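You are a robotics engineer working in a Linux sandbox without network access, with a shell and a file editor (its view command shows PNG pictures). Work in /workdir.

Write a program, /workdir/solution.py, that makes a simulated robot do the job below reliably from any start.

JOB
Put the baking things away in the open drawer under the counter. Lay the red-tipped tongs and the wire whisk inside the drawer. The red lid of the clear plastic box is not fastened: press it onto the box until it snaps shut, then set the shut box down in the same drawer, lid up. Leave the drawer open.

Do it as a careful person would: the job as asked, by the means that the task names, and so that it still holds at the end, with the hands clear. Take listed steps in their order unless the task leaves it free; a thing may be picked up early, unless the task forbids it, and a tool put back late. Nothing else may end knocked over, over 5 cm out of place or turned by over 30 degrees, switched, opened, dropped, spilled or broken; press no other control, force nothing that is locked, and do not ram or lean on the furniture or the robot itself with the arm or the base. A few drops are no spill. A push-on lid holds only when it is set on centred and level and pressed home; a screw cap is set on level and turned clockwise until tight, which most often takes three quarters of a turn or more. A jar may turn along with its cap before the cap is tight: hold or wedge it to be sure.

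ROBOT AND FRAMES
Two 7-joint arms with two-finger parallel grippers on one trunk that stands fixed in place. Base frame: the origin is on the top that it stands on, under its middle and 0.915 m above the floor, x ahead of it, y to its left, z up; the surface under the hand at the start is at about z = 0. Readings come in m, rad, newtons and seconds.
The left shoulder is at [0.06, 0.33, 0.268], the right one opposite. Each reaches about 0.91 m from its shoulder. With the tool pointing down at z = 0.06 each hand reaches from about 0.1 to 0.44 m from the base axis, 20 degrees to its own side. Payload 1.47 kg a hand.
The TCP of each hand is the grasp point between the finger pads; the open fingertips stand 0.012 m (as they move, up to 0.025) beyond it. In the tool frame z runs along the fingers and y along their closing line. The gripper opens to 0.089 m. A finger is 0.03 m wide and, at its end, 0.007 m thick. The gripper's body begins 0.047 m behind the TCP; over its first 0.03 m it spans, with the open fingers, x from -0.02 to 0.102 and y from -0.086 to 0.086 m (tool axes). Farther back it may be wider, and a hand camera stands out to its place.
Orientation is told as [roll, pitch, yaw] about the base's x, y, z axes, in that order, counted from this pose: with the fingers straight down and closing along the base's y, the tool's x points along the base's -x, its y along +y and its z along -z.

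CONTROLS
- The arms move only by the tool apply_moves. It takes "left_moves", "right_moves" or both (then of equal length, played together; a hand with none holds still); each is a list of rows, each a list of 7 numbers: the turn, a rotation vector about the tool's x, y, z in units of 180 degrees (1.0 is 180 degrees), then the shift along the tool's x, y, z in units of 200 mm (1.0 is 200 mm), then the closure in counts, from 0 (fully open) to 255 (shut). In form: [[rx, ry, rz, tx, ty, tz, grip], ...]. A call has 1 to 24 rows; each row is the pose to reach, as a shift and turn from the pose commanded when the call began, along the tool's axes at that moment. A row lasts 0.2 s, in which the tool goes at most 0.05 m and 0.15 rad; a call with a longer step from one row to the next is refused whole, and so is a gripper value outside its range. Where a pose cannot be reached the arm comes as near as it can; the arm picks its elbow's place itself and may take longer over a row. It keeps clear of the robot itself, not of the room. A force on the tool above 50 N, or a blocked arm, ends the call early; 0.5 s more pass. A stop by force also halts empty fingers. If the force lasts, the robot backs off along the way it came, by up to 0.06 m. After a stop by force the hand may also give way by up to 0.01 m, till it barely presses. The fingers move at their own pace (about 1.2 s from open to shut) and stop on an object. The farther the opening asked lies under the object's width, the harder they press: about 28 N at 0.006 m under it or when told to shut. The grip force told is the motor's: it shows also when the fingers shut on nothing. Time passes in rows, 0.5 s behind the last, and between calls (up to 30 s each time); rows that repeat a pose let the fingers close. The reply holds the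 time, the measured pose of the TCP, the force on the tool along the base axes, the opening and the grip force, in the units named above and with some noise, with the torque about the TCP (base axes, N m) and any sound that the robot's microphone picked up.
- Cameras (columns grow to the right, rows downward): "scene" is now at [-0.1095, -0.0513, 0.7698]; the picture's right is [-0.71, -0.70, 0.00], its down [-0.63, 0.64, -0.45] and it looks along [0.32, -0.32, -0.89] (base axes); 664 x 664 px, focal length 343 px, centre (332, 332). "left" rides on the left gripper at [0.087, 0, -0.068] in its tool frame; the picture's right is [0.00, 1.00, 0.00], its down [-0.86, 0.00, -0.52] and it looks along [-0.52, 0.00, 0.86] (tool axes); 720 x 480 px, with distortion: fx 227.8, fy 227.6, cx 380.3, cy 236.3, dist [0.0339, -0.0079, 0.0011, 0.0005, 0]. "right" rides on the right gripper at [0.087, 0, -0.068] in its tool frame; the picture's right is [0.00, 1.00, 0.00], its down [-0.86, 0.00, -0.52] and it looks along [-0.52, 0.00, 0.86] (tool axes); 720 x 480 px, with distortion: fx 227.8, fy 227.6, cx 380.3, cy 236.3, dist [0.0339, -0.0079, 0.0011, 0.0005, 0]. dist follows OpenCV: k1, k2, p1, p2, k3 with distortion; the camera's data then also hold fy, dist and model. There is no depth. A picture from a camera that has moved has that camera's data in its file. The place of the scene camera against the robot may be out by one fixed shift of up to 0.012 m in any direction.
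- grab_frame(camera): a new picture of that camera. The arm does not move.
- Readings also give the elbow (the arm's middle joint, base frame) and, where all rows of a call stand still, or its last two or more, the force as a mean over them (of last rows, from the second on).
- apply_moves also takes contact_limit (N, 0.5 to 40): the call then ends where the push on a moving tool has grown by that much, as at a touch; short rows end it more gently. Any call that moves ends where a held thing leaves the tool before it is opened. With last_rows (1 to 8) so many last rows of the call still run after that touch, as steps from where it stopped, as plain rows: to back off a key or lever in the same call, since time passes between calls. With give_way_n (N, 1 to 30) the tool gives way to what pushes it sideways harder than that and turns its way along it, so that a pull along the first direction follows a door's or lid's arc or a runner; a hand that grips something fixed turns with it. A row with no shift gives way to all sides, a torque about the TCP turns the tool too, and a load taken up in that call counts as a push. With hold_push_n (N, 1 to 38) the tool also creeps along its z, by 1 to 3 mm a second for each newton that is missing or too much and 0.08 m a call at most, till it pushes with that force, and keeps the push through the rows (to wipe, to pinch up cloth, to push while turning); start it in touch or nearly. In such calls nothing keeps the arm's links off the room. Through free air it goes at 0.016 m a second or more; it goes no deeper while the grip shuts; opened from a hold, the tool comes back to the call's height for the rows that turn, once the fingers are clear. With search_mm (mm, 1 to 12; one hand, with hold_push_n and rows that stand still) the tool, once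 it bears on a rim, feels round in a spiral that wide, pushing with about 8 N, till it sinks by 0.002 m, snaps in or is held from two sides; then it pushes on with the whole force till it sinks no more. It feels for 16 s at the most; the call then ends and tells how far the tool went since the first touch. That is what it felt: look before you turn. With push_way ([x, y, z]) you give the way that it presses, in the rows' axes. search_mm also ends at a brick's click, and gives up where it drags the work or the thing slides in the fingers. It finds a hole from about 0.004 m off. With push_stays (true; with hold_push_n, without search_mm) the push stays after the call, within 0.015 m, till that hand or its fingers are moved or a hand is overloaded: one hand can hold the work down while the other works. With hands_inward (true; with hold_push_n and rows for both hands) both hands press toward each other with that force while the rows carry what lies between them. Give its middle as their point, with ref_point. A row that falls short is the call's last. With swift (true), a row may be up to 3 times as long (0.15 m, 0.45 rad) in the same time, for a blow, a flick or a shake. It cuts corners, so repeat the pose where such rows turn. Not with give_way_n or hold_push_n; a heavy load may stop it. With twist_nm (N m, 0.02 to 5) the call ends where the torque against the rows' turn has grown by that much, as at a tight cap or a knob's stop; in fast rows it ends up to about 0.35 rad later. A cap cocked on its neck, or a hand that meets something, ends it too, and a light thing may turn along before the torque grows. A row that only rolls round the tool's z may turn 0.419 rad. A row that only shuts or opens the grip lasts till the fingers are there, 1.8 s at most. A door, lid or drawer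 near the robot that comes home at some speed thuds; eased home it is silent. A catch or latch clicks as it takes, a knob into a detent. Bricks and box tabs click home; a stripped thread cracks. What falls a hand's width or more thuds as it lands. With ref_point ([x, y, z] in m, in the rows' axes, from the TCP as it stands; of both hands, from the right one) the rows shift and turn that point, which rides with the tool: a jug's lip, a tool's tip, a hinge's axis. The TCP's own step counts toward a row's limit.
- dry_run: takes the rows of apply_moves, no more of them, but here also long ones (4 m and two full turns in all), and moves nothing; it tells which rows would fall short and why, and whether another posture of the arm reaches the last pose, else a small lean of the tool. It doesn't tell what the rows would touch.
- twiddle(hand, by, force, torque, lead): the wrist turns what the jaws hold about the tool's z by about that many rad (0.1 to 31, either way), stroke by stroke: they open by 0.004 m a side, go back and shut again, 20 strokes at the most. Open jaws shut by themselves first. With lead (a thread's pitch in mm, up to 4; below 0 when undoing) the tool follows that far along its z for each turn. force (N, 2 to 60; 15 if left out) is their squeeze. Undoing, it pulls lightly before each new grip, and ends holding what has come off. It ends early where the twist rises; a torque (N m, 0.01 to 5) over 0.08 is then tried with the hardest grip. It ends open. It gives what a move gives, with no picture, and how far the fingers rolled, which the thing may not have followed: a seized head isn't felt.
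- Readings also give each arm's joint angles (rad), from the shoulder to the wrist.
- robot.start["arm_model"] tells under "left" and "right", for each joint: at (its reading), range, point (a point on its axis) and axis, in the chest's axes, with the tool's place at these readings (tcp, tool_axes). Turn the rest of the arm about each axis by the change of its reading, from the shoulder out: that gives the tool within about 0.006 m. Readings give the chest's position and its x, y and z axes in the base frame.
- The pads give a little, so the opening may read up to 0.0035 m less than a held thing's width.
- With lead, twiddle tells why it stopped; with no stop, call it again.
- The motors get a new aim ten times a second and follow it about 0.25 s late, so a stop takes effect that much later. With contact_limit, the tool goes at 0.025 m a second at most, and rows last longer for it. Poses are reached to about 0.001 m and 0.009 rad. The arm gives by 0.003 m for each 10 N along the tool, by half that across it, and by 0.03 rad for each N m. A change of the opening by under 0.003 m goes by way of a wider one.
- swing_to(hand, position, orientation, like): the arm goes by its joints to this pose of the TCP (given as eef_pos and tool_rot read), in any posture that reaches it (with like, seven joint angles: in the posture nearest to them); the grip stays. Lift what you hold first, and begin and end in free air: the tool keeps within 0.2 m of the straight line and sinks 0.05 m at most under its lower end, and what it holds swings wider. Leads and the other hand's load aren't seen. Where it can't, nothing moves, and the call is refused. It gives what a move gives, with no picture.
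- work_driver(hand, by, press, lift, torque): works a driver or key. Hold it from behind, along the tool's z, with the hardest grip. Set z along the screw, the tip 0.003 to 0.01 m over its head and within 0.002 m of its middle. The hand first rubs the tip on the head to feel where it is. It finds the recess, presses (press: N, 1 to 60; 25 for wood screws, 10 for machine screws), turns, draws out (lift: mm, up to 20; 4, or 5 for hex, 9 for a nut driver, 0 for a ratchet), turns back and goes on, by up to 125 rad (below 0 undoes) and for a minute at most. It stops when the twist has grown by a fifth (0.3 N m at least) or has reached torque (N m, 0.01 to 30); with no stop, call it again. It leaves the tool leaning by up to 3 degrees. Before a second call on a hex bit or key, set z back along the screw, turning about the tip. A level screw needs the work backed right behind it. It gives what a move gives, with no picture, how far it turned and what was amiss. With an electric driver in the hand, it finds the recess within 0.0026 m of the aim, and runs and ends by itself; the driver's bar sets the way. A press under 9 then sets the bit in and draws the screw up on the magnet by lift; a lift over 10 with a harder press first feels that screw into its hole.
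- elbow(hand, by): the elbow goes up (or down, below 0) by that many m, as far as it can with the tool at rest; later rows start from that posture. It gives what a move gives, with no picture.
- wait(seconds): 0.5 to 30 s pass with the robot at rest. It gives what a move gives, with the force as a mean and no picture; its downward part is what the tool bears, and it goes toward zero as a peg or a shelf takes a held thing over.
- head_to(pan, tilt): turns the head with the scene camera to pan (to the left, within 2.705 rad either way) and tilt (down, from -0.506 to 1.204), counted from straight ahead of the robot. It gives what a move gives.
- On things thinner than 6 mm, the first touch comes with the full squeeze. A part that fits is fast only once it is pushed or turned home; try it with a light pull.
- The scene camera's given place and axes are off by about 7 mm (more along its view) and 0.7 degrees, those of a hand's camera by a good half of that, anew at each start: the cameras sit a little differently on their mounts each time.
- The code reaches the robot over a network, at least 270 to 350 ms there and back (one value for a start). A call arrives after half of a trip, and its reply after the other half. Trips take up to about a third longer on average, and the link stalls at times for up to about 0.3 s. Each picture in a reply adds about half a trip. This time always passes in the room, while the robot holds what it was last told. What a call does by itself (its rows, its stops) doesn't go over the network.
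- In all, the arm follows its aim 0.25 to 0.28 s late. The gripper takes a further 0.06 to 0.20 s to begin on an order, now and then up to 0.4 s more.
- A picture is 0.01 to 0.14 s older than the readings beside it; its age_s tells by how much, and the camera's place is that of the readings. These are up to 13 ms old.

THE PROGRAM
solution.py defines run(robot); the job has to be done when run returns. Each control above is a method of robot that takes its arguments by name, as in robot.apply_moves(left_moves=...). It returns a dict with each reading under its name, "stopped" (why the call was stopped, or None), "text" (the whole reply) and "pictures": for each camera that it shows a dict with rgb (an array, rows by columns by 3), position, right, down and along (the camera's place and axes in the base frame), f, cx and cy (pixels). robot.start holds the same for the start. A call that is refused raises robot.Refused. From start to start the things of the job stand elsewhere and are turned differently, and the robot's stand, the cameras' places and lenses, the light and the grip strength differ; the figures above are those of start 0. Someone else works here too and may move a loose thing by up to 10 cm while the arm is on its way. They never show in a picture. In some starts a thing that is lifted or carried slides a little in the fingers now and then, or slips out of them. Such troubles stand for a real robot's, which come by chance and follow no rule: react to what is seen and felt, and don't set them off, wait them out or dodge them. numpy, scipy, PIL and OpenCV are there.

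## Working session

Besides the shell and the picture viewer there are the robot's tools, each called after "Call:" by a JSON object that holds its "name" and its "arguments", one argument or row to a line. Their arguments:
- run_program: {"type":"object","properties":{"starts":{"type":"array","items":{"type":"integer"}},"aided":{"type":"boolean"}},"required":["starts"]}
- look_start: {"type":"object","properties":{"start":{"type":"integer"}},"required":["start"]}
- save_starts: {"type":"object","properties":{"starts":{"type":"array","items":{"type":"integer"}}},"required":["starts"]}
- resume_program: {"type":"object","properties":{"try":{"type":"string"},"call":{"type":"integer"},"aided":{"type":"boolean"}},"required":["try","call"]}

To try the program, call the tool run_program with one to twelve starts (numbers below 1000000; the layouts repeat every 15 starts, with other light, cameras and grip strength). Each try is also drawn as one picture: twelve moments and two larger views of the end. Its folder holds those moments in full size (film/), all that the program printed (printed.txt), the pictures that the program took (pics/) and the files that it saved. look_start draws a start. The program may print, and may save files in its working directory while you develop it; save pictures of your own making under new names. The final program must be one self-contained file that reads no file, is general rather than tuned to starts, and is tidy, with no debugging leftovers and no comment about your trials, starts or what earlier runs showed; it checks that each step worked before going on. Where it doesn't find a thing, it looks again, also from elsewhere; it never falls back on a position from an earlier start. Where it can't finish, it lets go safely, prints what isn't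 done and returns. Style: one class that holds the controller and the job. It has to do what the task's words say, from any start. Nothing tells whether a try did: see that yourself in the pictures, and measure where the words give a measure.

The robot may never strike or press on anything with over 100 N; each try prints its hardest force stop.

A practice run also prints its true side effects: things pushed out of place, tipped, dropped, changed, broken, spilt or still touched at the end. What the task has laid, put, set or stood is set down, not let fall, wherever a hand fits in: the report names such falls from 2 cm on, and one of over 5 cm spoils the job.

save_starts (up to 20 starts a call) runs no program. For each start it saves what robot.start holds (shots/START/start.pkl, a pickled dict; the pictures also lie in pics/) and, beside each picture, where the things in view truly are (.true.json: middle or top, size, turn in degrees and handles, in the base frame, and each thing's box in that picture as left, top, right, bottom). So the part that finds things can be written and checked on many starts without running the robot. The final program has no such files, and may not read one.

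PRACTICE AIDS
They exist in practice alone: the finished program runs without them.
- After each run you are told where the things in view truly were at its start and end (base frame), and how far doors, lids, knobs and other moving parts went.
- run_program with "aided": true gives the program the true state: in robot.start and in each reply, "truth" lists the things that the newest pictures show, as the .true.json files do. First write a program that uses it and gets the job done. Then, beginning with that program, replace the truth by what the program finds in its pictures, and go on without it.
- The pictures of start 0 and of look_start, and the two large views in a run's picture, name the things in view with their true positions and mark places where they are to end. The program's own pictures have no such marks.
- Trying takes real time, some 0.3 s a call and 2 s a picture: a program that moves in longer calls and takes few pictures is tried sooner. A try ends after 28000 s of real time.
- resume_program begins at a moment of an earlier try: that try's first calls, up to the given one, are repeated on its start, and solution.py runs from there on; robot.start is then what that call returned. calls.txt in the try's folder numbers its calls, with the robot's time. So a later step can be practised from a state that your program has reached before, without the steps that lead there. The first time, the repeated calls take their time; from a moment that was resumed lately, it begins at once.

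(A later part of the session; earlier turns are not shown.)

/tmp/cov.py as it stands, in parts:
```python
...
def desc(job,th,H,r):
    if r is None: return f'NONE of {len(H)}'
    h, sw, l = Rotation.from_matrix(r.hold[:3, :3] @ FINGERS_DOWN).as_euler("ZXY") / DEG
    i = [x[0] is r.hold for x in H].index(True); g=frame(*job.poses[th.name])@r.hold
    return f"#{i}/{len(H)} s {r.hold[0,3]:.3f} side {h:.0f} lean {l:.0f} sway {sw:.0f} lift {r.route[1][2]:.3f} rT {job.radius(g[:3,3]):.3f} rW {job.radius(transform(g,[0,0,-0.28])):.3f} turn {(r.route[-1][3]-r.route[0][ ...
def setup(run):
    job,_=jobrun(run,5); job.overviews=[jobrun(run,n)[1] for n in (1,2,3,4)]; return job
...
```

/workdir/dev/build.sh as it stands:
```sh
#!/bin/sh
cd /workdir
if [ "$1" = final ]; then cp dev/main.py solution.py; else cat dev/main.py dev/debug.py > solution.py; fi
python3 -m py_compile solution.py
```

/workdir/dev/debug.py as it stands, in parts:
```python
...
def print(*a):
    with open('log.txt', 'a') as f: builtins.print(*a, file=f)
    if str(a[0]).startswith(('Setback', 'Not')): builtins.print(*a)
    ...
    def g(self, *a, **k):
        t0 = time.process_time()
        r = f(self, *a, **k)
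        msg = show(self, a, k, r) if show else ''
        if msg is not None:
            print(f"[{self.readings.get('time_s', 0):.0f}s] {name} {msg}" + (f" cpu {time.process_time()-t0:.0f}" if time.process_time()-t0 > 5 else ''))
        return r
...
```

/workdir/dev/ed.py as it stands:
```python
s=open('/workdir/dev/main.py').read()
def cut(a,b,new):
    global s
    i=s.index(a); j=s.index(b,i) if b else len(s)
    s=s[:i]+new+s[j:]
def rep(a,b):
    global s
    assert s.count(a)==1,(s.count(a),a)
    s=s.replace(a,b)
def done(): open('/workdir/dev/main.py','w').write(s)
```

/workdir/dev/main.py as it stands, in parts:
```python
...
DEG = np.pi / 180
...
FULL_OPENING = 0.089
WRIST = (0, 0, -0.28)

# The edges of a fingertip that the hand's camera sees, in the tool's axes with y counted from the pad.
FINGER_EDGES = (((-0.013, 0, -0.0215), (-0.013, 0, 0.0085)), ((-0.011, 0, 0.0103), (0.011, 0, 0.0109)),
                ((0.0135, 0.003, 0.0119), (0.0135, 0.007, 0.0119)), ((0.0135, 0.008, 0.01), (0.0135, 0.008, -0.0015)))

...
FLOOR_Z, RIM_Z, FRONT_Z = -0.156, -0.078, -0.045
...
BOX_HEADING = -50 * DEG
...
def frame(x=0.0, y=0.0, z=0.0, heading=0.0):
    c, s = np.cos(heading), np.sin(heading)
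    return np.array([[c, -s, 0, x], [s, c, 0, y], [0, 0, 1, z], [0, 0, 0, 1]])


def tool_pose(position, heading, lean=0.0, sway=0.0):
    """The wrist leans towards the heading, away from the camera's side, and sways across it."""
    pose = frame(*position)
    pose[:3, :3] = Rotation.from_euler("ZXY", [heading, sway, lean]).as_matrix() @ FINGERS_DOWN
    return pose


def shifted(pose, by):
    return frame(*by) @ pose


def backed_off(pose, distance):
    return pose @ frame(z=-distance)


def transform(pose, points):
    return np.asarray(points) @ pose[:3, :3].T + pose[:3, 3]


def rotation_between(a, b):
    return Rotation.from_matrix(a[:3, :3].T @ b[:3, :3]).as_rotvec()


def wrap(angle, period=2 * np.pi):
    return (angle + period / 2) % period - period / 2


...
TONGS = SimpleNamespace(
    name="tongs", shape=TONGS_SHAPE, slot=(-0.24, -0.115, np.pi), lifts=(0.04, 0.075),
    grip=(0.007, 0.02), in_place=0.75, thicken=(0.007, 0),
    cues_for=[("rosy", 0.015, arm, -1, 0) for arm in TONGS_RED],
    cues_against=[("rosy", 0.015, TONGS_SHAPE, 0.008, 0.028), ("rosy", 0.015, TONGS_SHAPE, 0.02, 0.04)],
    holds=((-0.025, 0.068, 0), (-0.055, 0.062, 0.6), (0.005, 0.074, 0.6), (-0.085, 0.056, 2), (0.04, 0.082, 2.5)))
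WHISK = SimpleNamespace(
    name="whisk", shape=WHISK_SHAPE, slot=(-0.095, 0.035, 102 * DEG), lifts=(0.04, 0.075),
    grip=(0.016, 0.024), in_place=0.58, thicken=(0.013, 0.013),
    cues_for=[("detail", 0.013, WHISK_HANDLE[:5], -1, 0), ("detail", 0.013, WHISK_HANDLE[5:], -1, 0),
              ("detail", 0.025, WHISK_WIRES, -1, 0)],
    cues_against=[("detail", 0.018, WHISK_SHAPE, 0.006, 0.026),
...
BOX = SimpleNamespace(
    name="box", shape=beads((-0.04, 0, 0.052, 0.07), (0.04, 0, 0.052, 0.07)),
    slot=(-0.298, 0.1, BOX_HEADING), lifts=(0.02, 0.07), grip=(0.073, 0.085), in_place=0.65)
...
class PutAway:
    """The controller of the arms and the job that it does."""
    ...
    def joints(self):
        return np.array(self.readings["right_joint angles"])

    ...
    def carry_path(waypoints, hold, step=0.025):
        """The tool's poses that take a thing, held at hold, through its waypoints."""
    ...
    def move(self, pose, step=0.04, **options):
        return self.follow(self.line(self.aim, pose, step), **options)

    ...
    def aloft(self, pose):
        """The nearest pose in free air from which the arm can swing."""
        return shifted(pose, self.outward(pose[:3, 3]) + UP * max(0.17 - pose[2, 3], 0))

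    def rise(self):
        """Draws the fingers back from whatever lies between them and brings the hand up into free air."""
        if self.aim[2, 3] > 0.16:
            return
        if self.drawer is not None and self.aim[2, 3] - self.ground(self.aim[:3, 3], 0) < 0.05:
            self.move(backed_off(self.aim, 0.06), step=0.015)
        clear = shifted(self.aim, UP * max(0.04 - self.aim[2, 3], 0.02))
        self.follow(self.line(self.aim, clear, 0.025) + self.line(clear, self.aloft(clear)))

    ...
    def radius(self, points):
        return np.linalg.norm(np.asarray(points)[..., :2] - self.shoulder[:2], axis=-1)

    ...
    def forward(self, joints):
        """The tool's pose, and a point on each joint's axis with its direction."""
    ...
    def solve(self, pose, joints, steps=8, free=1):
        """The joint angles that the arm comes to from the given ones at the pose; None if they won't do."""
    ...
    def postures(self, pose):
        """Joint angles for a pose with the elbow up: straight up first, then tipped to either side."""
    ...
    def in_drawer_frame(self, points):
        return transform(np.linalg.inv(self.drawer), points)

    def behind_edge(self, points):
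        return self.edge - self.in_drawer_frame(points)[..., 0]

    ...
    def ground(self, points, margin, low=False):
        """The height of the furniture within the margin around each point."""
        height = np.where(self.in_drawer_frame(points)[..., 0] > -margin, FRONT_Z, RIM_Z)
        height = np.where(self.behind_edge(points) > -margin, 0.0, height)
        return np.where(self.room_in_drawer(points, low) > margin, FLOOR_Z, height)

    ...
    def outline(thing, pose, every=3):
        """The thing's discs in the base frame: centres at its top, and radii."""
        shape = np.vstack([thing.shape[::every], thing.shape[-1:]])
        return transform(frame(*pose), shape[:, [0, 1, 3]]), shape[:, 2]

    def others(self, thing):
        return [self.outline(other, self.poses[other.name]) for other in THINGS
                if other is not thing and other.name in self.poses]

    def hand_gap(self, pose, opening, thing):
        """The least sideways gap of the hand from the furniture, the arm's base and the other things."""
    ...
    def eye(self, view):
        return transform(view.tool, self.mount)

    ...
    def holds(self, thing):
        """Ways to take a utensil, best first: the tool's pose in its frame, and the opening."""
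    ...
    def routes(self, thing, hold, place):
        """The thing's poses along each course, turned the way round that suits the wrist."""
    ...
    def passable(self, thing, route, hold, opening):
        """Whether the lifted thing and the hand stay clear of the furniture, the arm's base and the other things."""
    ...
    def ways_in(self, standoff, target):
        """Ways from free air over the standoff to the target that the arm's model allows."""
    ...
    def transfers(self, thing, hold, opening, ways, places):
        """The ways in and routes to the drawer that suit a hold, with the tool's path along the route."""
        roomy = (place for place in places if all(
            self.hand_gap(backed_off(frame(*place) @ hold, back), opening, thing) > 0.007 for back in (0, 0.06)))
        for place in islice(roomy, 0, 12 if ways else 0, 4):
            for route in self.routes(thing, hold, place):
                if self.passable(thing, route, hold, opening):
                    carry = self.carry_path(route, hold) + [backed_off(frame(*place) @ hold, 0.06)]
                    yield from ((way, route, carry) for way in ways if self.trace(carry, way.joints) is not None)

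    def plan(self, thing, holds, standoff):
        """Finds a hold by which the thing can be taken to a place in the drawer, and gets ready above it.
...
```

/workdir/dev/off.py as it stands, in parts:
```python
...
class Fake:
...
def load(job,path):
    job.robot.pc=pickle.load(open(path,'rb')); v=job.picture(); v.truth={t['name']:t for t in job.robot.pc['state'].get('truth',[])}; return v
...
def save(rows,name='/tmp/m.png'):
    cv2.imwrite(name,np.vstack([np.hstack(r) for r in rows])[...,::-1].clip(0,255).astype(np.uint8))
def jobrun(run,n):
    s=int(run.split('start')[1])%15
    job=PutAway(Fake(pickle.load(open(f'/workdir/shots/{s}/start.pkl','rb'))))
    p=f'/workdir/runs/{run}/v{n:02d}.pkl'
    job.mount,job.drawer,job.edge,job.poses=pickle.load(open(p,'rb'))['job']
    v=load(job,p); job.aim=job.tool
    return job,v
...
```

```bash
cd /workdir; sed -i "s|    s=int(run.split('start')\[1\])%15|    import os; s=int(run.split('start')[1]); s=s if os.path.exists(f'/workdir/shots/{s}/start.pkl') else s%15|" dev/off.py; cat > /tmp/q.py <<'E'
exec(open('/workdir/dev/off.py').read())
job,v=jobrun('020_start48014',31)
print(job.shoulder, job.arm.limits)
pose=job.poses['box']; pose[3]=BOX_HEADING+wrap(pose[3]-BOX_HEADING,np.pi)
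hold=tool_pose((0.053,0,0.0245),0,70*DEG)
standoff=lambda g: shifted(g,-0.07*g[:3,2]*[1,1,0])
grasp=frame(*pose)@hold
ways=list(job.ways_in(standoff(grasp),grasp)); print('ways',len(ways))
for w in ways: print(w.posture.round(2),w.joints.round(2))
ready=job.aloft(standoff(grasp))
print('postures',[p.round(2) for p in job.postures(ready)])
places=job.places(BOX); p=places[0]
r=next(job.routes(BOX,hold,p))
carry=job.carry_path(r,hold)+[backed_off(frame(*p)@hold,0.06)]
for w in ways:
    q=w.joints
    for i,pp in enumerate(carry[::2]+carry[-1:]):
        q2=job.solve(pp,q)
        if q2 is None:
            ac=job.arm_clear; job.arm_clear=lambda *a:True
            q3=job.solve(pp,q); job.arm_clear=ac
            print('fail',i,pp[:3,3],q.round(2),q3); 
            if q3 is not None:
                _,P,A=job.forward(q3); print(P[3],P[5],job.ground(P[5],0.055),job.in_drawer_frame(P[5]))
            break
        q=q2
    else: print('ok',q.round(2))
E
python3 /tmp/q.py; python3 - <<'E'
import pickle,numpy as np
np.set_printoptions(precision=3,suppress=True,linewidth=170)
for s in (14,0,48014):
    d=pickle.load(open(f'/workdir/shots/{s}/start.pkl','rb')); m=d['arm_model']['right']
    print(s,np.array(m['at']),d['right_joint angles'],np.array(d['chest position']),np.array(m['tcp']),d['right_eef_pos'])
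E
```

```text
[ 0.0598 -0.3298  0.2681] [[-3.0543 -2.0246 -3.0543 -0.0524 -3.0543 -1.6581 -3.0543]
 [ 3.0543  2.0595  3.0543  3.1591  3.0543  3.1067  3.0543]]
ways 3
[ 0.08  0.07  0.    2.47  0.9   1.58 -2.65] [ 0.18  0.49  0.12  2.49  1.12  1.24 -2.95]
[-0.31  0.08  0.4   2.48  0.89  1.56 -2.64] [-0.19  0.54  0.47  2.51  1.    1.09 -2.87]
[ 0.48  0.08 -0.4   2.47  0.92  1.6  -2.67] [ 0.56  0.5  -0.25  2.48  1.22  1.39 -3.01]
postures [array([ 0.08,  0.07,  0.  ,  2.47,  0.9 ,  1.58, -2.65]), array([-0.31,  0.08,  0.4 ,  2.48,  0.89,  1.56, -2.64]), array([ 0.48,  0.08, -0.4 ,  2.47,  0.92,  1.6 , -2.67])]
fail 15 [ 0.4823 -0.4462 -0.111 ] [-0.43  1.25 -0.02  1.26  0.42  1.81 -2.9 ] None
fail 15 [ 0.4823 -0.4462 -0.111 ] [-0.52  1.25  0.1   1.27  0.33  1.78 -2.84] None
fail 15 [ 0.4823 -0.4462 -0.111 ] [-0.43  1.25 -0.02  1.26  0.42  1.81 -2.9 ] None
14 [-1.141 -0.35   0.678  2.154  0.227  1.271  2.58 ] [-1.141, -0.349, 0.679, 2.154, 0.227, 1.271, 2.58] [0.    0.    0.268] [ 0.434 -0.472  0.014] [0.4338, -0.4718, 0.2816]
0 [-1.457 -0.265 -0.08   1.99  -0.021  1.416  1.611] [-1.457, -0.265, -0.08, 1.99, -0.021, 1.415, 1.611] [0.    0.    0.268] [ 0.068 -0.73   0.073] [0.0687, -0.7304, 0.3415]
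48014 [-1.063 -0.501  0.487  2.109  0.228  1.486  2.493] [-1.063, -0.501, 0.487, 2.108, 0.227, 1.485, 2.492] [-0.     0.     0.268] [ 0.381 -0.472  0.079] [0.3813, -0.4726, 0.3467]
```

```bash
cd /workdir; cat >> /tmp/q.py <<'E'
w=ways[0]; q=w.joints; P=carry[::2]+carry[-1:]
for i,pp in enumerate(P[:15]):
    q=job.solve(pp,q); print(i,pp[:3,3].round(3),q.round(2))
pose=P[15]; joints=q; movable=1
for k in range(14):
    tool, points, axes = job.forward(joints)
    error = np.r_[pose[:3, 3] - tool[:3, 3], 0.3 * tool[:3, :3] @ rotation_between(tool, pose)]
    jacobian = np.r_[np.cross(axes, tool[:3, 3] - points).T, 0.3 * axes.T] * movable
    change = jacobian.T @ np.linalg.solve(jacobian @ jacobian.T + 1e-4 * np.eye(6), error)
    wished = joints + change / max(1, np.abs(change).max() / 0.3)
    joints = np.clip(wished, job.arm.limits[0] + 0.04, job.arm.limits[1] - 0.04)
    movable = (joints == wished)
    print(k,np.linalg.norm(error).round(4),joints.round(2))
print(job.arm.tool[:3,:3], np.linalg.norm(job.arm.axes,axis=1), np.linalg.svd(job.arm.tool[:3,:3])[1])
E
python3 /tmp/q.py | tail -36
```

```text
postures [array([ 0.08,  0.07,  0.  ,  2.47,  0.9 ,  1.58, -2.65]), array([-0.31,  0.08,  0.4 ,  2.48,  0.89,  1.56, -2.64]), array([ 0.48,  0.08, -0.4 ,  2.47,  0.92,  1.6 , -2.67])]
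fail 15 [ 0.4823 -0.4462 -0.111 ] [-0.43  1.25 -0.02  1.26  0.42  1.81 -2.9 ] None
fail 15 [ 0.4823 -0.4462 -0.111 ] [-0.52  1.25  0.1   1.27  0.33  1.78 -2.84] None
fail 15 [ 0.4823 -0.4462 -0.111 ] [-0.43  1.25 -0.02  1.26  0.42  1.81 -2.9 ] None
0 [ 0.247 -0.064  0.044] [ 0.18  0.41  0.12  2.51  1.11  1.27 -2.91]
1 [ 0.253 -0.087  0.044] [ 0.14  0.41  0.08  2.51  1.05  1.3  -2.92]
2 [ 0.265 -0.132  0.044] [ 0.08  0.42  0.    2.49  0.93  1.35 -2.94]
3 [ 0.277 -0.178  0.044] [ 0.01  0.44 -0.07  2.45  0.82  1.41 -2.97]
4 [ 0.288 -0.223  0.044] [-0.05  0.48 -0.13  2.38  0.71  1.48 -2.99]
5 [ 0.3   -0.269  0.044] [-0.12  0.52 -0.18  2.29  0.62  1.54 -3.01]
6 [ 0.312 -0.314  0.044] [-0.25  0.57 -0.15  2.19  0.53  1.59 -3.01]
7 [ 0.324 -0.36   0.044] [-0.37  0.63 -0.12  2.07  0.44  1.65 -3.01]
8 [ 0.335 -0.405  0.044] [-0.47  0.7  -0.1   1.93  0.37  1.72 -3.01]
9 [ 0.38  -0.404  0.044] [-0.45  0.79 -0.07  1.76  0.39  1.79 -2.96]
10 [ 0.424 -0.404  0.044] [-0.44  0.89 -0.04  1.55  0.42  1.88 -2.89]
11 [ 0.446 -0.403  0.044] [-0.43  0.95 -0.03  1.44  0.43  1.92 -2.86]
12 [ 0.446 -0.403  0.005] [-0.43  1.04 -0.03  1.4   0.42  1.87 -2.88]
13 [ 0.446 -0.403 -0.034] [-0.43  1.14 -0.02  1.34  0.42  1.83 -2.89]
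14 [ 0.446 -0.403 -0.072] [-0.43  1.25 -0.02  1.26  0.42  1.81 -2.9 ]
0 0.0695 [-0.47  1.43 -0.02  0.96  0.4   1.92 -2.87]
1 0.0297 [-0.49  1.61 -0.01  0.66  0.4   2.04 -2.83]
2 0.0085 [-0.5   1.7   0.01  0.49  0.4   2.11 -2.79]
3 0.0033 [-0.51  1.77  0.03  0.37  0.39  2.15 -2.76]
4 0.0024 [-0.51  1.75  0.04  0.41  0.38  2.14 -2.77]
5 0.0023 [-0.51  1.76  0.05  0.38  0.37  2.15 -2.76]
6 0.0022 [-0.51  1.75  0.06  0.41  0.36  2.14 -2.76]
7 0.0022 [-0.52  1.76  0.07  0.38  0.35  2.14 -2.75]
8 0.0022 [-0.52  1.75  0.08  0.4   0.34  2.14 -2.75]
9 0.0022 [-0.52  1.76  0.1   0.39  0.33  2.14 -2.75]
10 0.0022 [-0.52  1.75  0.11  0.4   0.32  2.14 -2.75]
11 0.0022 [-0.52  1.76  0.12  0.39  0.31  2.14 -2.75]
12 0.0022 [-0.53  1.75  0.13  0.4   0.3   2.13 -2.74]
13 0.0021 [-0.53  1.76  0.14  0.39  0.29  2.14 -2.74]
[[-1.     -0.0004  0.0001]
 [-0.0004  1.      0.0001]
 [-0.0001  0.0001 -1.    ]] [1.     0.9999 1.     0.9999 1.     1.     1.    ] [1. 1. 1.]
```

```bash
cd /workdir; python3 - <<'E'
exec(open('/workdir/dev/ed.py').read())
rep('''WRIST = (0, 0, -0.28)
''','''WRIST = (0, 0, -0.28)

# How far the hand draws back from a thing that it has let go of, and the least that frees the fingers.
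RETREAT, LEAST_RETREAT = 0.06, 0.045
''')
rep('''            self.move(backed_off(self.aim, 0.06), step=0.015)''','''            self.move(backed_off(self.aim, RETREAT), step=0.015)''')
rep('''opening, thing) > 0.007 for back in (0, 0.06)))''','''opening, thing) > 0.007 for back in (0, RETREAT)))''')
rep('''[backed_off(frame(*place) @ hold, 0.06)]''','''[backed_off(frame(*place) @ hold, LEAST_RETREAT)]''')
done()
E
cat > /tmp/mcbox.py <<'E'
exec(open('/workdir/dev/off.py').read())
import os
seed,N,k=int(sys.argv[1]),int(sys.argv[2]),float(sys.argv[3])
if len(sys.argv)>4: LEAST_RETREAT=float(sys.argv[4])
rng=np.random.default_rng(seed)
hold=tool_pose((0.053,0,0.0245),0,70*DEG)
standoff=lambda g: shifted(g,-0.07*g[:3,2]*[1,1,0])
starts=[s for s in os.listdir('/workdir/shots')]
bad={}
for n in range(N):
    s=rng.choice(starts)
    job=PutAway(Fake(pickle.load(open(f'/workdir/shots/{s}/start.pkl','rb'))))
    dx=rng.choice([0,0,-0.05]); g=lambda sd: rng.normal(0,sd*k)
    job.drawer=frame(0.71+dx+g(0.002),-0.461+g(0.002),0,g(0.35*DEG)); job.edge=-0.4075+g(0.0025)
    D=lambda x,y,h,a,b: np.array([*transform(job.drawer,[x+g(a),y+g(a),0])[:2],FLOOR_Z,h+g(b*DEG)])
    job.poses={'tongs':D(-0.24,-0.116,np.pi,0.004,2),'whisk':D(-0.096,0.037,102*DEG,0.005,2),
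               'box':np.array([0.217+dx+g(0.004),-0.022+g(0.004),0,BOX_HEADING+g(3*DEG)])}
    grasp=frame(*job.poses['box'])@hold
    ways=list(job.ways_in(standoff(grasp),grasp)); places=job.places(BOX)
    r=next(job.transfers(BOX,hold,FULL_OPENING,ways,places),None)
    if r is None:
        roomy=[p for p in places if all(job.hand_gap(backed_off(frame(*p)@hold,b),FULL_OPENING,BOX)>0.007 for b in (0,0.06))]
        pas=[p for p in roomy[:12:4] if any(job.passable(BOX,r,hold,FULL_OPENING) for r in job.routes(BOX,hold,p))]
        why='ways' if not ways else 'roomy' if not roomy else 'passable' if not pas else 'trace'
        bad[why]=bad.get(why,0)+1
        if len(sys.argv)<=4: print(why,s,len(roomy),job.drawer[:2,3].round(3),round(job.edge,3),{a:(b*[1,1,1,1/DEG]).round(3)[[0,1,3]].tolist() for a,b in job.poses.items()})
print(N,bad)
E
nproc; (python3 /tmp/mcbox.py 1 100 1 0.06 & python3 /tmp/mcbox.py 1 100 1 & python3 /tmp/mcbox.py 2 100 2 & wait) 2>&1 | cut -c1-200 | tail -30
```

```text
2
100 {}
100 {}
100 {'trace': 15}
```

```bash
cd /workdir; cat /tmp/cov2.py; (python3 /tmp/mcbox.py 3 200 3 & python3 /tmp/mcbox.py 4 200 2 0.051 & wait) 2>&1 | cut -c1-200 | tail -30
```

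```text
exec(open('/tmp/cov.py').read().split("if __name__")[0])
from multiprocessing import Pool
RUNS=['009_start0','010_start1','013_start2','010_start3','013_start4','010_start5','010_start6','013_start7','013_start9','013_start11','013_start12','013_start13','009_start14']
def work(a):
    run,seed=a
    job=setup(run); job.arm.limits[1][3]=3.11
    P=dict(job.poses); rng=np.random.default_rng(seed); out=[]
    for k in range(4):
        th=(TONGS,WHISK)[k%2]
        job.poses={n:p.copy() for n,p in P.items()}
        for _ in range(100):
            a=rng.uniform(0,2*np.pi); d=rng.uniform(0.04,0.1); p=P[th.name]+[d*np.cos(a),d*np.sin(a),0,0]
            pts,r=job.outline(th,p)
            gap=min((np.linalg.norm(pts[:,None,:2]-o[:,:2],axis=2)-ro-r[:,None]).min() for o,ro in job.others(th))
            if gap>0.01 and (job.radius(pts)-r).min()>0.06 and job.behind_edge(p[:3])>0.03 and pts[:,0].min()>-0.2: break
        job.poses[th.name]=p
        if th is WHISK: job.poses['tongs']=np.r_[transform(job.drawer,[*TONGS.slot[:2],FLOOR_Z]),np.pi]
        t0=time.time(); H=job.holds(th); r=job.plan(th,H,lambda g: backed_off(g,0.08))
        out.append((r is None,f"{run} {th.name} ({p[0]:.3f},{p[1]:.3f},{wrap(p[3])/DEG:.0f}) gap {gap:.2f} {desc(job,th,H,r)} {time.time()-t0:.0f}s",time.time()-t0))
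    return out
if __name__=='__main__':
    R=[x for o in Pool(4).map(work,[(r,s) for r in RUNS for s in range(int(sys.argv[1]),int(sys.argv[2]))]) for x in o]
    print(len(R),sum(r[0] for r in R))
    for r in R:
        if r[0] or r[2]>8: print(r[1])
trace 6 2 [ 0.716 -0.466] -0.401 {'tongs': [0.482, -0.58, 184.021], 'whisk': [0.578, -0.413, 96.242], 'box': [0.197, -0.019, -43.695]}
trace 14 24 [ 0.713 -0.464] -0.388 {'tongs': [0.468, -0.612, 177.447], 'whisk': [0.622, -0.413, 108.474], 'box': [0.208, -0.032, -38.594]}
trace 13 8 [ 0.71  -0.468] -0.401 {'tongs': [0.462, -0.578, 192.56], 'whisk': [0.628, -0.43, 98.883], 'box': [0.225, -0.04, -76.878]}
trace 2 1 [ 0.714 -0.468] -0.404 {'tongs': [0.474, -0.581, 175.575], 'whisk': [0.585, -0.436, 96.644], 'box': [0.228, -0.019, -54.605]}
trace 48014 14 [ 0.711 -0.458] -0.408 {'tongs': [0.471, -0.577, 175.66], 'whisk': [0.611, -0.417, 103.724], 'box': [0.205, -0.026, -69.006]}
trace 5 6 [ 0.716 -0.463] -0.389 {'tongs': [0.479, -0.576, 184.567], 'whisk': [0.619, -0.427, 104.172], 'box': [0.188, -0.005, -59.762]}
roomy 5 0 [ 0.664 -0.46 ] -0.408 {'tongs': [0.438, -0.588, 178.045], 'whisk': [0.532, -0.457, 111.431], 'box': [0.185, -0.027, -50.096]}
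roomy 3 0 [ 0.71  -0.456] -0.417 {'tongs': [0.466, -0.533, 185.53], 'whisk': [0.612, -0.415, 85.909], 'box': [0.236, -0.02, -63.011]}
200 {'trace': 6, 'roomy': 2}
200 {'trace': 9}
```

```bash
cd /workdir; python3 - <<'E'
import pickle,glob,numpy as np
R=[]
for d in sorted(glob.glob('runs/01[567]_start*')+glob.glob('runs/020*')):
    try: m,D,e,P=pickle.load(open(d+'/v06.pkl','rb'))['job']
    except Exception as x: continue
    x=D[0,3]+(0.05 if D[0,3]<0.69 else 0)
    R.append([x*1000,D[1,3]*1000,np.degrees(np.arctan2(D[1,0],D[0,0])),e*1000])
R=np.array(R); np.set_printoptions(precision=2,suppress=True)
print(len(R),'mean',R.mean(0),'sd',R.std(0),'min',R.min(0),'max',R.max(0))
E
cat /tmp/cov.py | head -30
```

```text
27 mean [ 709.03 -459.57   -0.02 -407.04] sd [2.52 1.89 0.28 3.18] min [ 703.76 -463.59   -0.5  -413.  ] max [ 713.31 -455.81    0.5  -401.  ]
exec(open('/workdir/dev/off.py').read())
import json,glob
Fake.swing_to=lambda s,**k:{"text":"","stopped":None}
Fake.dry_run=lambda s,**k:{'text':'every row is in reach'}
def desc(job,th,H,r):
    if r is None: return f'NONE of {len(H)}'
    h, sw, l = Rotation.from_matrix(r.hold[:3, :3] @ FINGERS_DOWN).as_euler("ZXY") / DEG
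    i = [x[0] is r.hold for x in H].index(True); g=frame(*job.poses[th.name])@r.hold
    return f"#{i}/{len(H)} s {r.hold[0,3]:.3f} side {h:.0f} lean {l:.0f} sway {sw:.0f} lift {r.route[1][2]:.3f} rT {job.radius(g[:3,3]):.3f} rW {job.radius(transform(g,[0,0,-0.28])):.3f} turn {(r.route[-1][3]-r.route[0][3])/DEG:.0f} to {job.in_drawer_frame(r.route[-1][:3])[:2].round(3)} {wrap(r.route[-1][3])/DEG:.0f}"
def setup(run):
    job,_=jobrun(run,5); job.overviews=[jobrun(run,n)[1] for n in (1,2,3,4)]; return job
if __name__=='__main__':
    job=setup('010_start4')
    job.poses['tongs']=np.array([-0.088,-0.408,0,157*DEG])
    t0=time.time(); H=job.holds(TONGS); r=job.plan(TONGS,H,lambda g: backed_off(g,0.08)); print(desc(job,TONGS,H,r),time.time()-t0)
    for v in job.overviews[:2]: print(job.find_edge(v))
    for run,n,th in (('010_start4',14,WHISK),('010_start1',16,WHISK),('010_start1',6,TONGS),('009_start14',6,TONGS),('009_start14',9,WHISK),('009_start0',9,WHISK)):
        job,v=jobrun(run,n); p0=tpose(v.truth[th.name],th)
        print(run,n,*[f'{err(p,v.truth[th.name],th)} {s:.2f}' for p,s in [job.refine(v,th,p0,trust=0.8)]],'moved:',[round(float(job.refine(v,th,np.r_[transform(frame(*p0),d),p0[3]],trust=0.8)[1]),2) for d in ((0,0.035,0),(0,-0.05,0),(0.05,0,0),(-0.05,0,0),(0.09,0,0),(-0.09,0,0))])
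```

```bash
cd /workdir/runs; python3 - <<'E'
from PIL import Image
import glob
ims=[]
for d in ('019_start48013','019_start77231'):
    f=sorted(glob.glob(d+'/pics/*_right.png'))
    # the look at the whisk after laying it and the last look
    print(d,[x.split('/')[-1][:3] for x in f])
    ims+= [Image.open(f[-10]).resize((600,400)),Image.open(f[-1]).resize((600,400))]
m=Image.new('RGB',(1200,800))
for i,im in enumerate(ims): m.paste(im,(600*(i%2),400*(i//2)))
m.save('/tmp/m.png')
E
```

```text
019_start48013 ['000', '003', '006', '008', '011', '014', '032', '037', '040', '047', '051', '066', '068', '075', '079', '093', '095', '100', '103', '108', '112', '116', '122', '127', '131', '141']
019_start77231 ['000', '003', '006', '008', '011', '014', '024', '028', '038', '041', '048', '052', '067', '069', '086', '090', '104', '106', '110', '114', '120', '124', '127', '133', '139', '142', '153']
```

View /tmp/m.png

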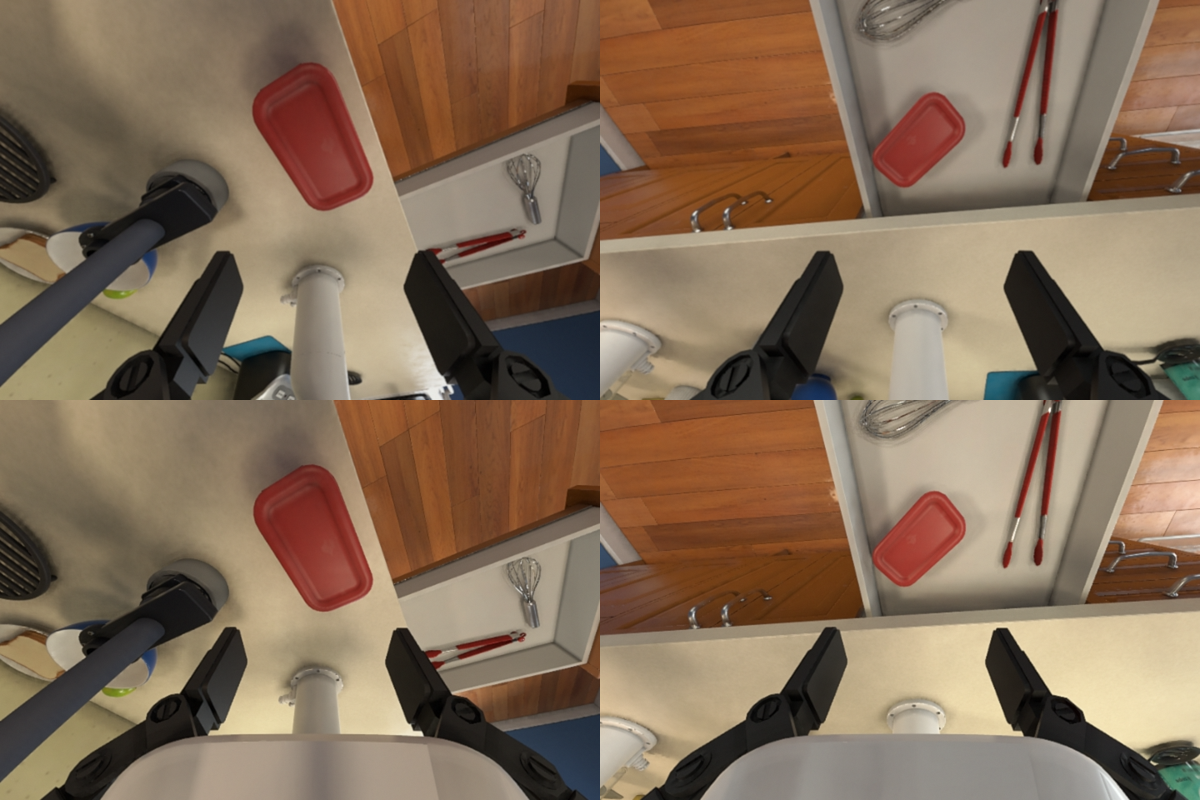

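```bash
cd /workdir; cat > /tmp/mcut.py <<'E'
exec(open('/tmp/cov.py').read().split("if __name__")[0])
from multiprocessing import Pool
RUNS=[f'017_start{s}' for s in range(33,45)]+['013_start2','010_start1','009_start0']
def work(a):
    run,seed=a
    job=setup(run)
    P=dict(job.poses); D0=job.drawer.copy(); rng=np.random.default_rng(seed); out=[]
    g=lambda sd: rng.normal(0,sd*1.5)
    dx=-0.05 if D0[0,3]<0.69 else 0
    for k in range(4):
        th=(TONGS,WHISK)[k%2]
        job.drawer=frame(0.709+dx+g(0.0025),-0.46+g(0.002),0,g(0.3*DEG)); job.edge=-0.407+g(0.003)
        job.poses={n:p+[g(0.002),g(0.002),0,g(DEG)] for n,p in P.items()}
        p=job.poses[th.name]
        for _ in range(100 if k>1 else 0):
            a=rng.uniform(0,2*np.pi); d=rng.uniform(0.04,0.1); p=P[th.name]+[d*np.cos(a),d*np.sin(a),0,rng.uniform(-30,30)*DEG]
            pts,r=job.outline(th,p)
            gap=min((np.linalg.norm(pts[:,None,:2]-o[:,:2],axis=2)-ro-r[:,None]).min() for o,ro in job.others(th))
            if gap>0.005 and (job.radius(pts)-r).min()>0.06 and job.behind_edge(p[:3])>0.03 and pts[:,0].min()>-0.2: break
        job.poses[th.name]=p
        if th is WHISK: job.poses['tongs']=np.r_[transform(job.drawer,[TONGS.slot[0]+g(0.003),TONGS.slot[1]+g(0.003),FLOOR_Z]),np.pi+g(2*DEG)]
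        t0=time.time(); H=job.holds(th); r=job.plan(th,H,lambda g: backed_off(g,0.08))
        boxok=True
        if r is not None:
            job.poses[th.name]=np.r_[r.route[-1][:2],FLOOR_Z,r.route[-1][3]]
            if th is WHISK:
                job.poses['box']=np.array([0.217+dx,-0.022,0,BOX_HEADING])
                boxok=job.plan(BOX,[(tool_pose((0.053,0,0.0245),0,70*DEG),FULL_OPENING)],lambda g: shifted(g,-0.07*g[:3,2]*[1,1,0])) is not None
            job.poses[th.name]=p
        off=r is not None and np.linalg.norm(job.in_drawer_frame(r.route[-1][:3])[:2]-th.slot[:2])>0.02
        out.append((r is None or not boxok,f"{run} k{k} {th.name} ({p[0]:.3f},{p[1]:.3f},{wrap(p[3])/DEG:.0f}) {desc(job,th,H,r)} box {boxok} {time.time()-t0:.0f}s",off))
    return out
if __name__=='__main__':
    R=[x for o in Pool(2).map(work,[(r,s*100+i) for i,r in enumerate(RUNS) for s in range(int(sys.argv[1]),int(sys.argv[2]))]) for x in o]
    print(len(R),'fail',sum(r[0] for r in R),'off slot',sum(r[2] for r in R))
    for r in R:
        if r[0] or r[2]: print(r[1])
E
time python3 /tmp/mcut.py 0 5 2>&1 | cut -c1-210 | tail -30
```

```text
300 fail 1 off slot 1
009_start0 k3 whisk (0.054,-0.419,-167) #0/27 s -0.125 side 180 lean 42 sway 0 lift 0.040 rT 0.130 rW 0.299 turn 118 to [-0.132  0.023] -48 box False 1s
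real	2m51.318s
user	5m18.003s
sys	0m2.005s
```

```bash
cd /workdir; dev/build.sh final; diff solution.py dev/main.py && echo "solution.py = clean build"; diff dev/final_v1.py dev/main.py; grep -n "def transfers" -A 28 dev/main.py; ls /tmp/mcut.py /tmp/mcbox.py /tmp/cov.py /tmp/cov3.py
```

```text
solution.py = clean build
20a21,23
> # How far the hand draws back from a thing that it has let go of, and the least that frees the fingers.
> RETREAT, LEAST_RETREAT = 0.06, 0.045
> 
255c258
<             self.move(backed_off(self.aim, 0.06), step=0.015)
---
>             self.move(backed_off(self.aim, RETREAT), step=0.015)
877c880
<             self.hand_gap(backed_off(frame(*place) @ hold, back), opening, thing) > 0.007 for back in (0, 0.06)))
---
>             self.hand_gap(backed_off(frame(*place) @ hold, back), opening, thing) > 0.007 for back in (0, RETREAT)))
881c884
<                     carry = self.carry_path(route, hold) + [backed_off(frame(*place) @ hold, 0.06)]
---
>                     carry = self.carry_path(route, hold) + [backed_off(frame(*place) @ hold, LEAST_RETREAT)]
877:    def transfers(self, thing, hold, opening, ways, places):
878-        """The ways in and routes to the drawer that suit a hold, with the tool's path along the route."""
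879-        roomy = (place for place in places if all(
880-            self.hand_gap(backed_off(frame(*place) @ hold, back), opening, thing) > 0.007 for back in (0, RETREAT)))
881-        for place in islice(roomy, 0, 12 if ways else 0, 4):
882-            for route in self.routes(thing, hold, place):
883-                if self.passable(thing, route, hold, opening):
884-                    carry = self.carry_path(route, hold) + [backed_off(frame(*place) @ hold, LEAST_RETREAT)]
885-                    yield from ((way, route, carry) for way in ways if self.trace(carry, way.joints) is not None)
886-
887-    def plan(self, thing, holds, standoff):
888-        """Finds a hold by which the thing can be taken to a place in the drawer, and gets ready above it.
889-
890-        standoff turns the tool's pose at the thing into the one from which it closes in.
891-        """
892-        places = self.places(thing)
893-        for hold, opening in holds[:30]:
894-            grasp = frame(*self.poses[thing.name]) @ hold
895-            ways = list(self.ways_in(standoff(grasp), grasp))
896-            for way, route, carry in islice(self.transfers(thing, hold, opening, ways, places), 3):
897-                self.swing(way.ready, way.posture)
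898-                if not self.reachable(way.path):
899-                    break
900-                if self.reachable(carry, way.path):
901-                    return SimpleNamespace(hold=hold, opening=opening, approach=way.approach, route=route)
902-        return None
903-
904-    # ---------------------------------------------------------------- the job
905-
/tmp/cov.py
/tmp/cov3.py
/tmp/mcbox.py
/tmp/mcut.py
```

```bash
cd /workdir; python3 - <<'E'
exec(open('/workdir/dev/ed.py').read())
rep('''        standoff turns the tool's pose at the thing into the one from which it closes in.
        """
        places = self.places(thing)
        for hold, opening in holds[:30]:
''','''        The places close to the thing's slot come first, as they leave room for the other things.
        standoff turns the tool's pose at the thing into the one from which it closes in.
        """
        anywhere = self.places(thing)
        for places, (hold, opening) in product((anywhere[:30], anywhere), holds[:30]):
''')
done()
E
dev/build.sh final; time python3 /tmp/mcut.py 0 5 2>&1 | cut -c1-210 | tail -12; python3 /tmp/mcbox.py 5 100 2 | cut -c1-200
```

```text
300 fail 0 off slot 0
trace 1 9 [ 0.712 -0.457] -0.395 {'tongs': [0.471, -0.57, 178.89], 'whisk': [0.624, -0.418, 100.231], 'box': [0.208, -0.027, -47.617]}
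100 {'trace': 1}
real	3m24.894s
user	6m18.735s
sys	0m2.508s
```

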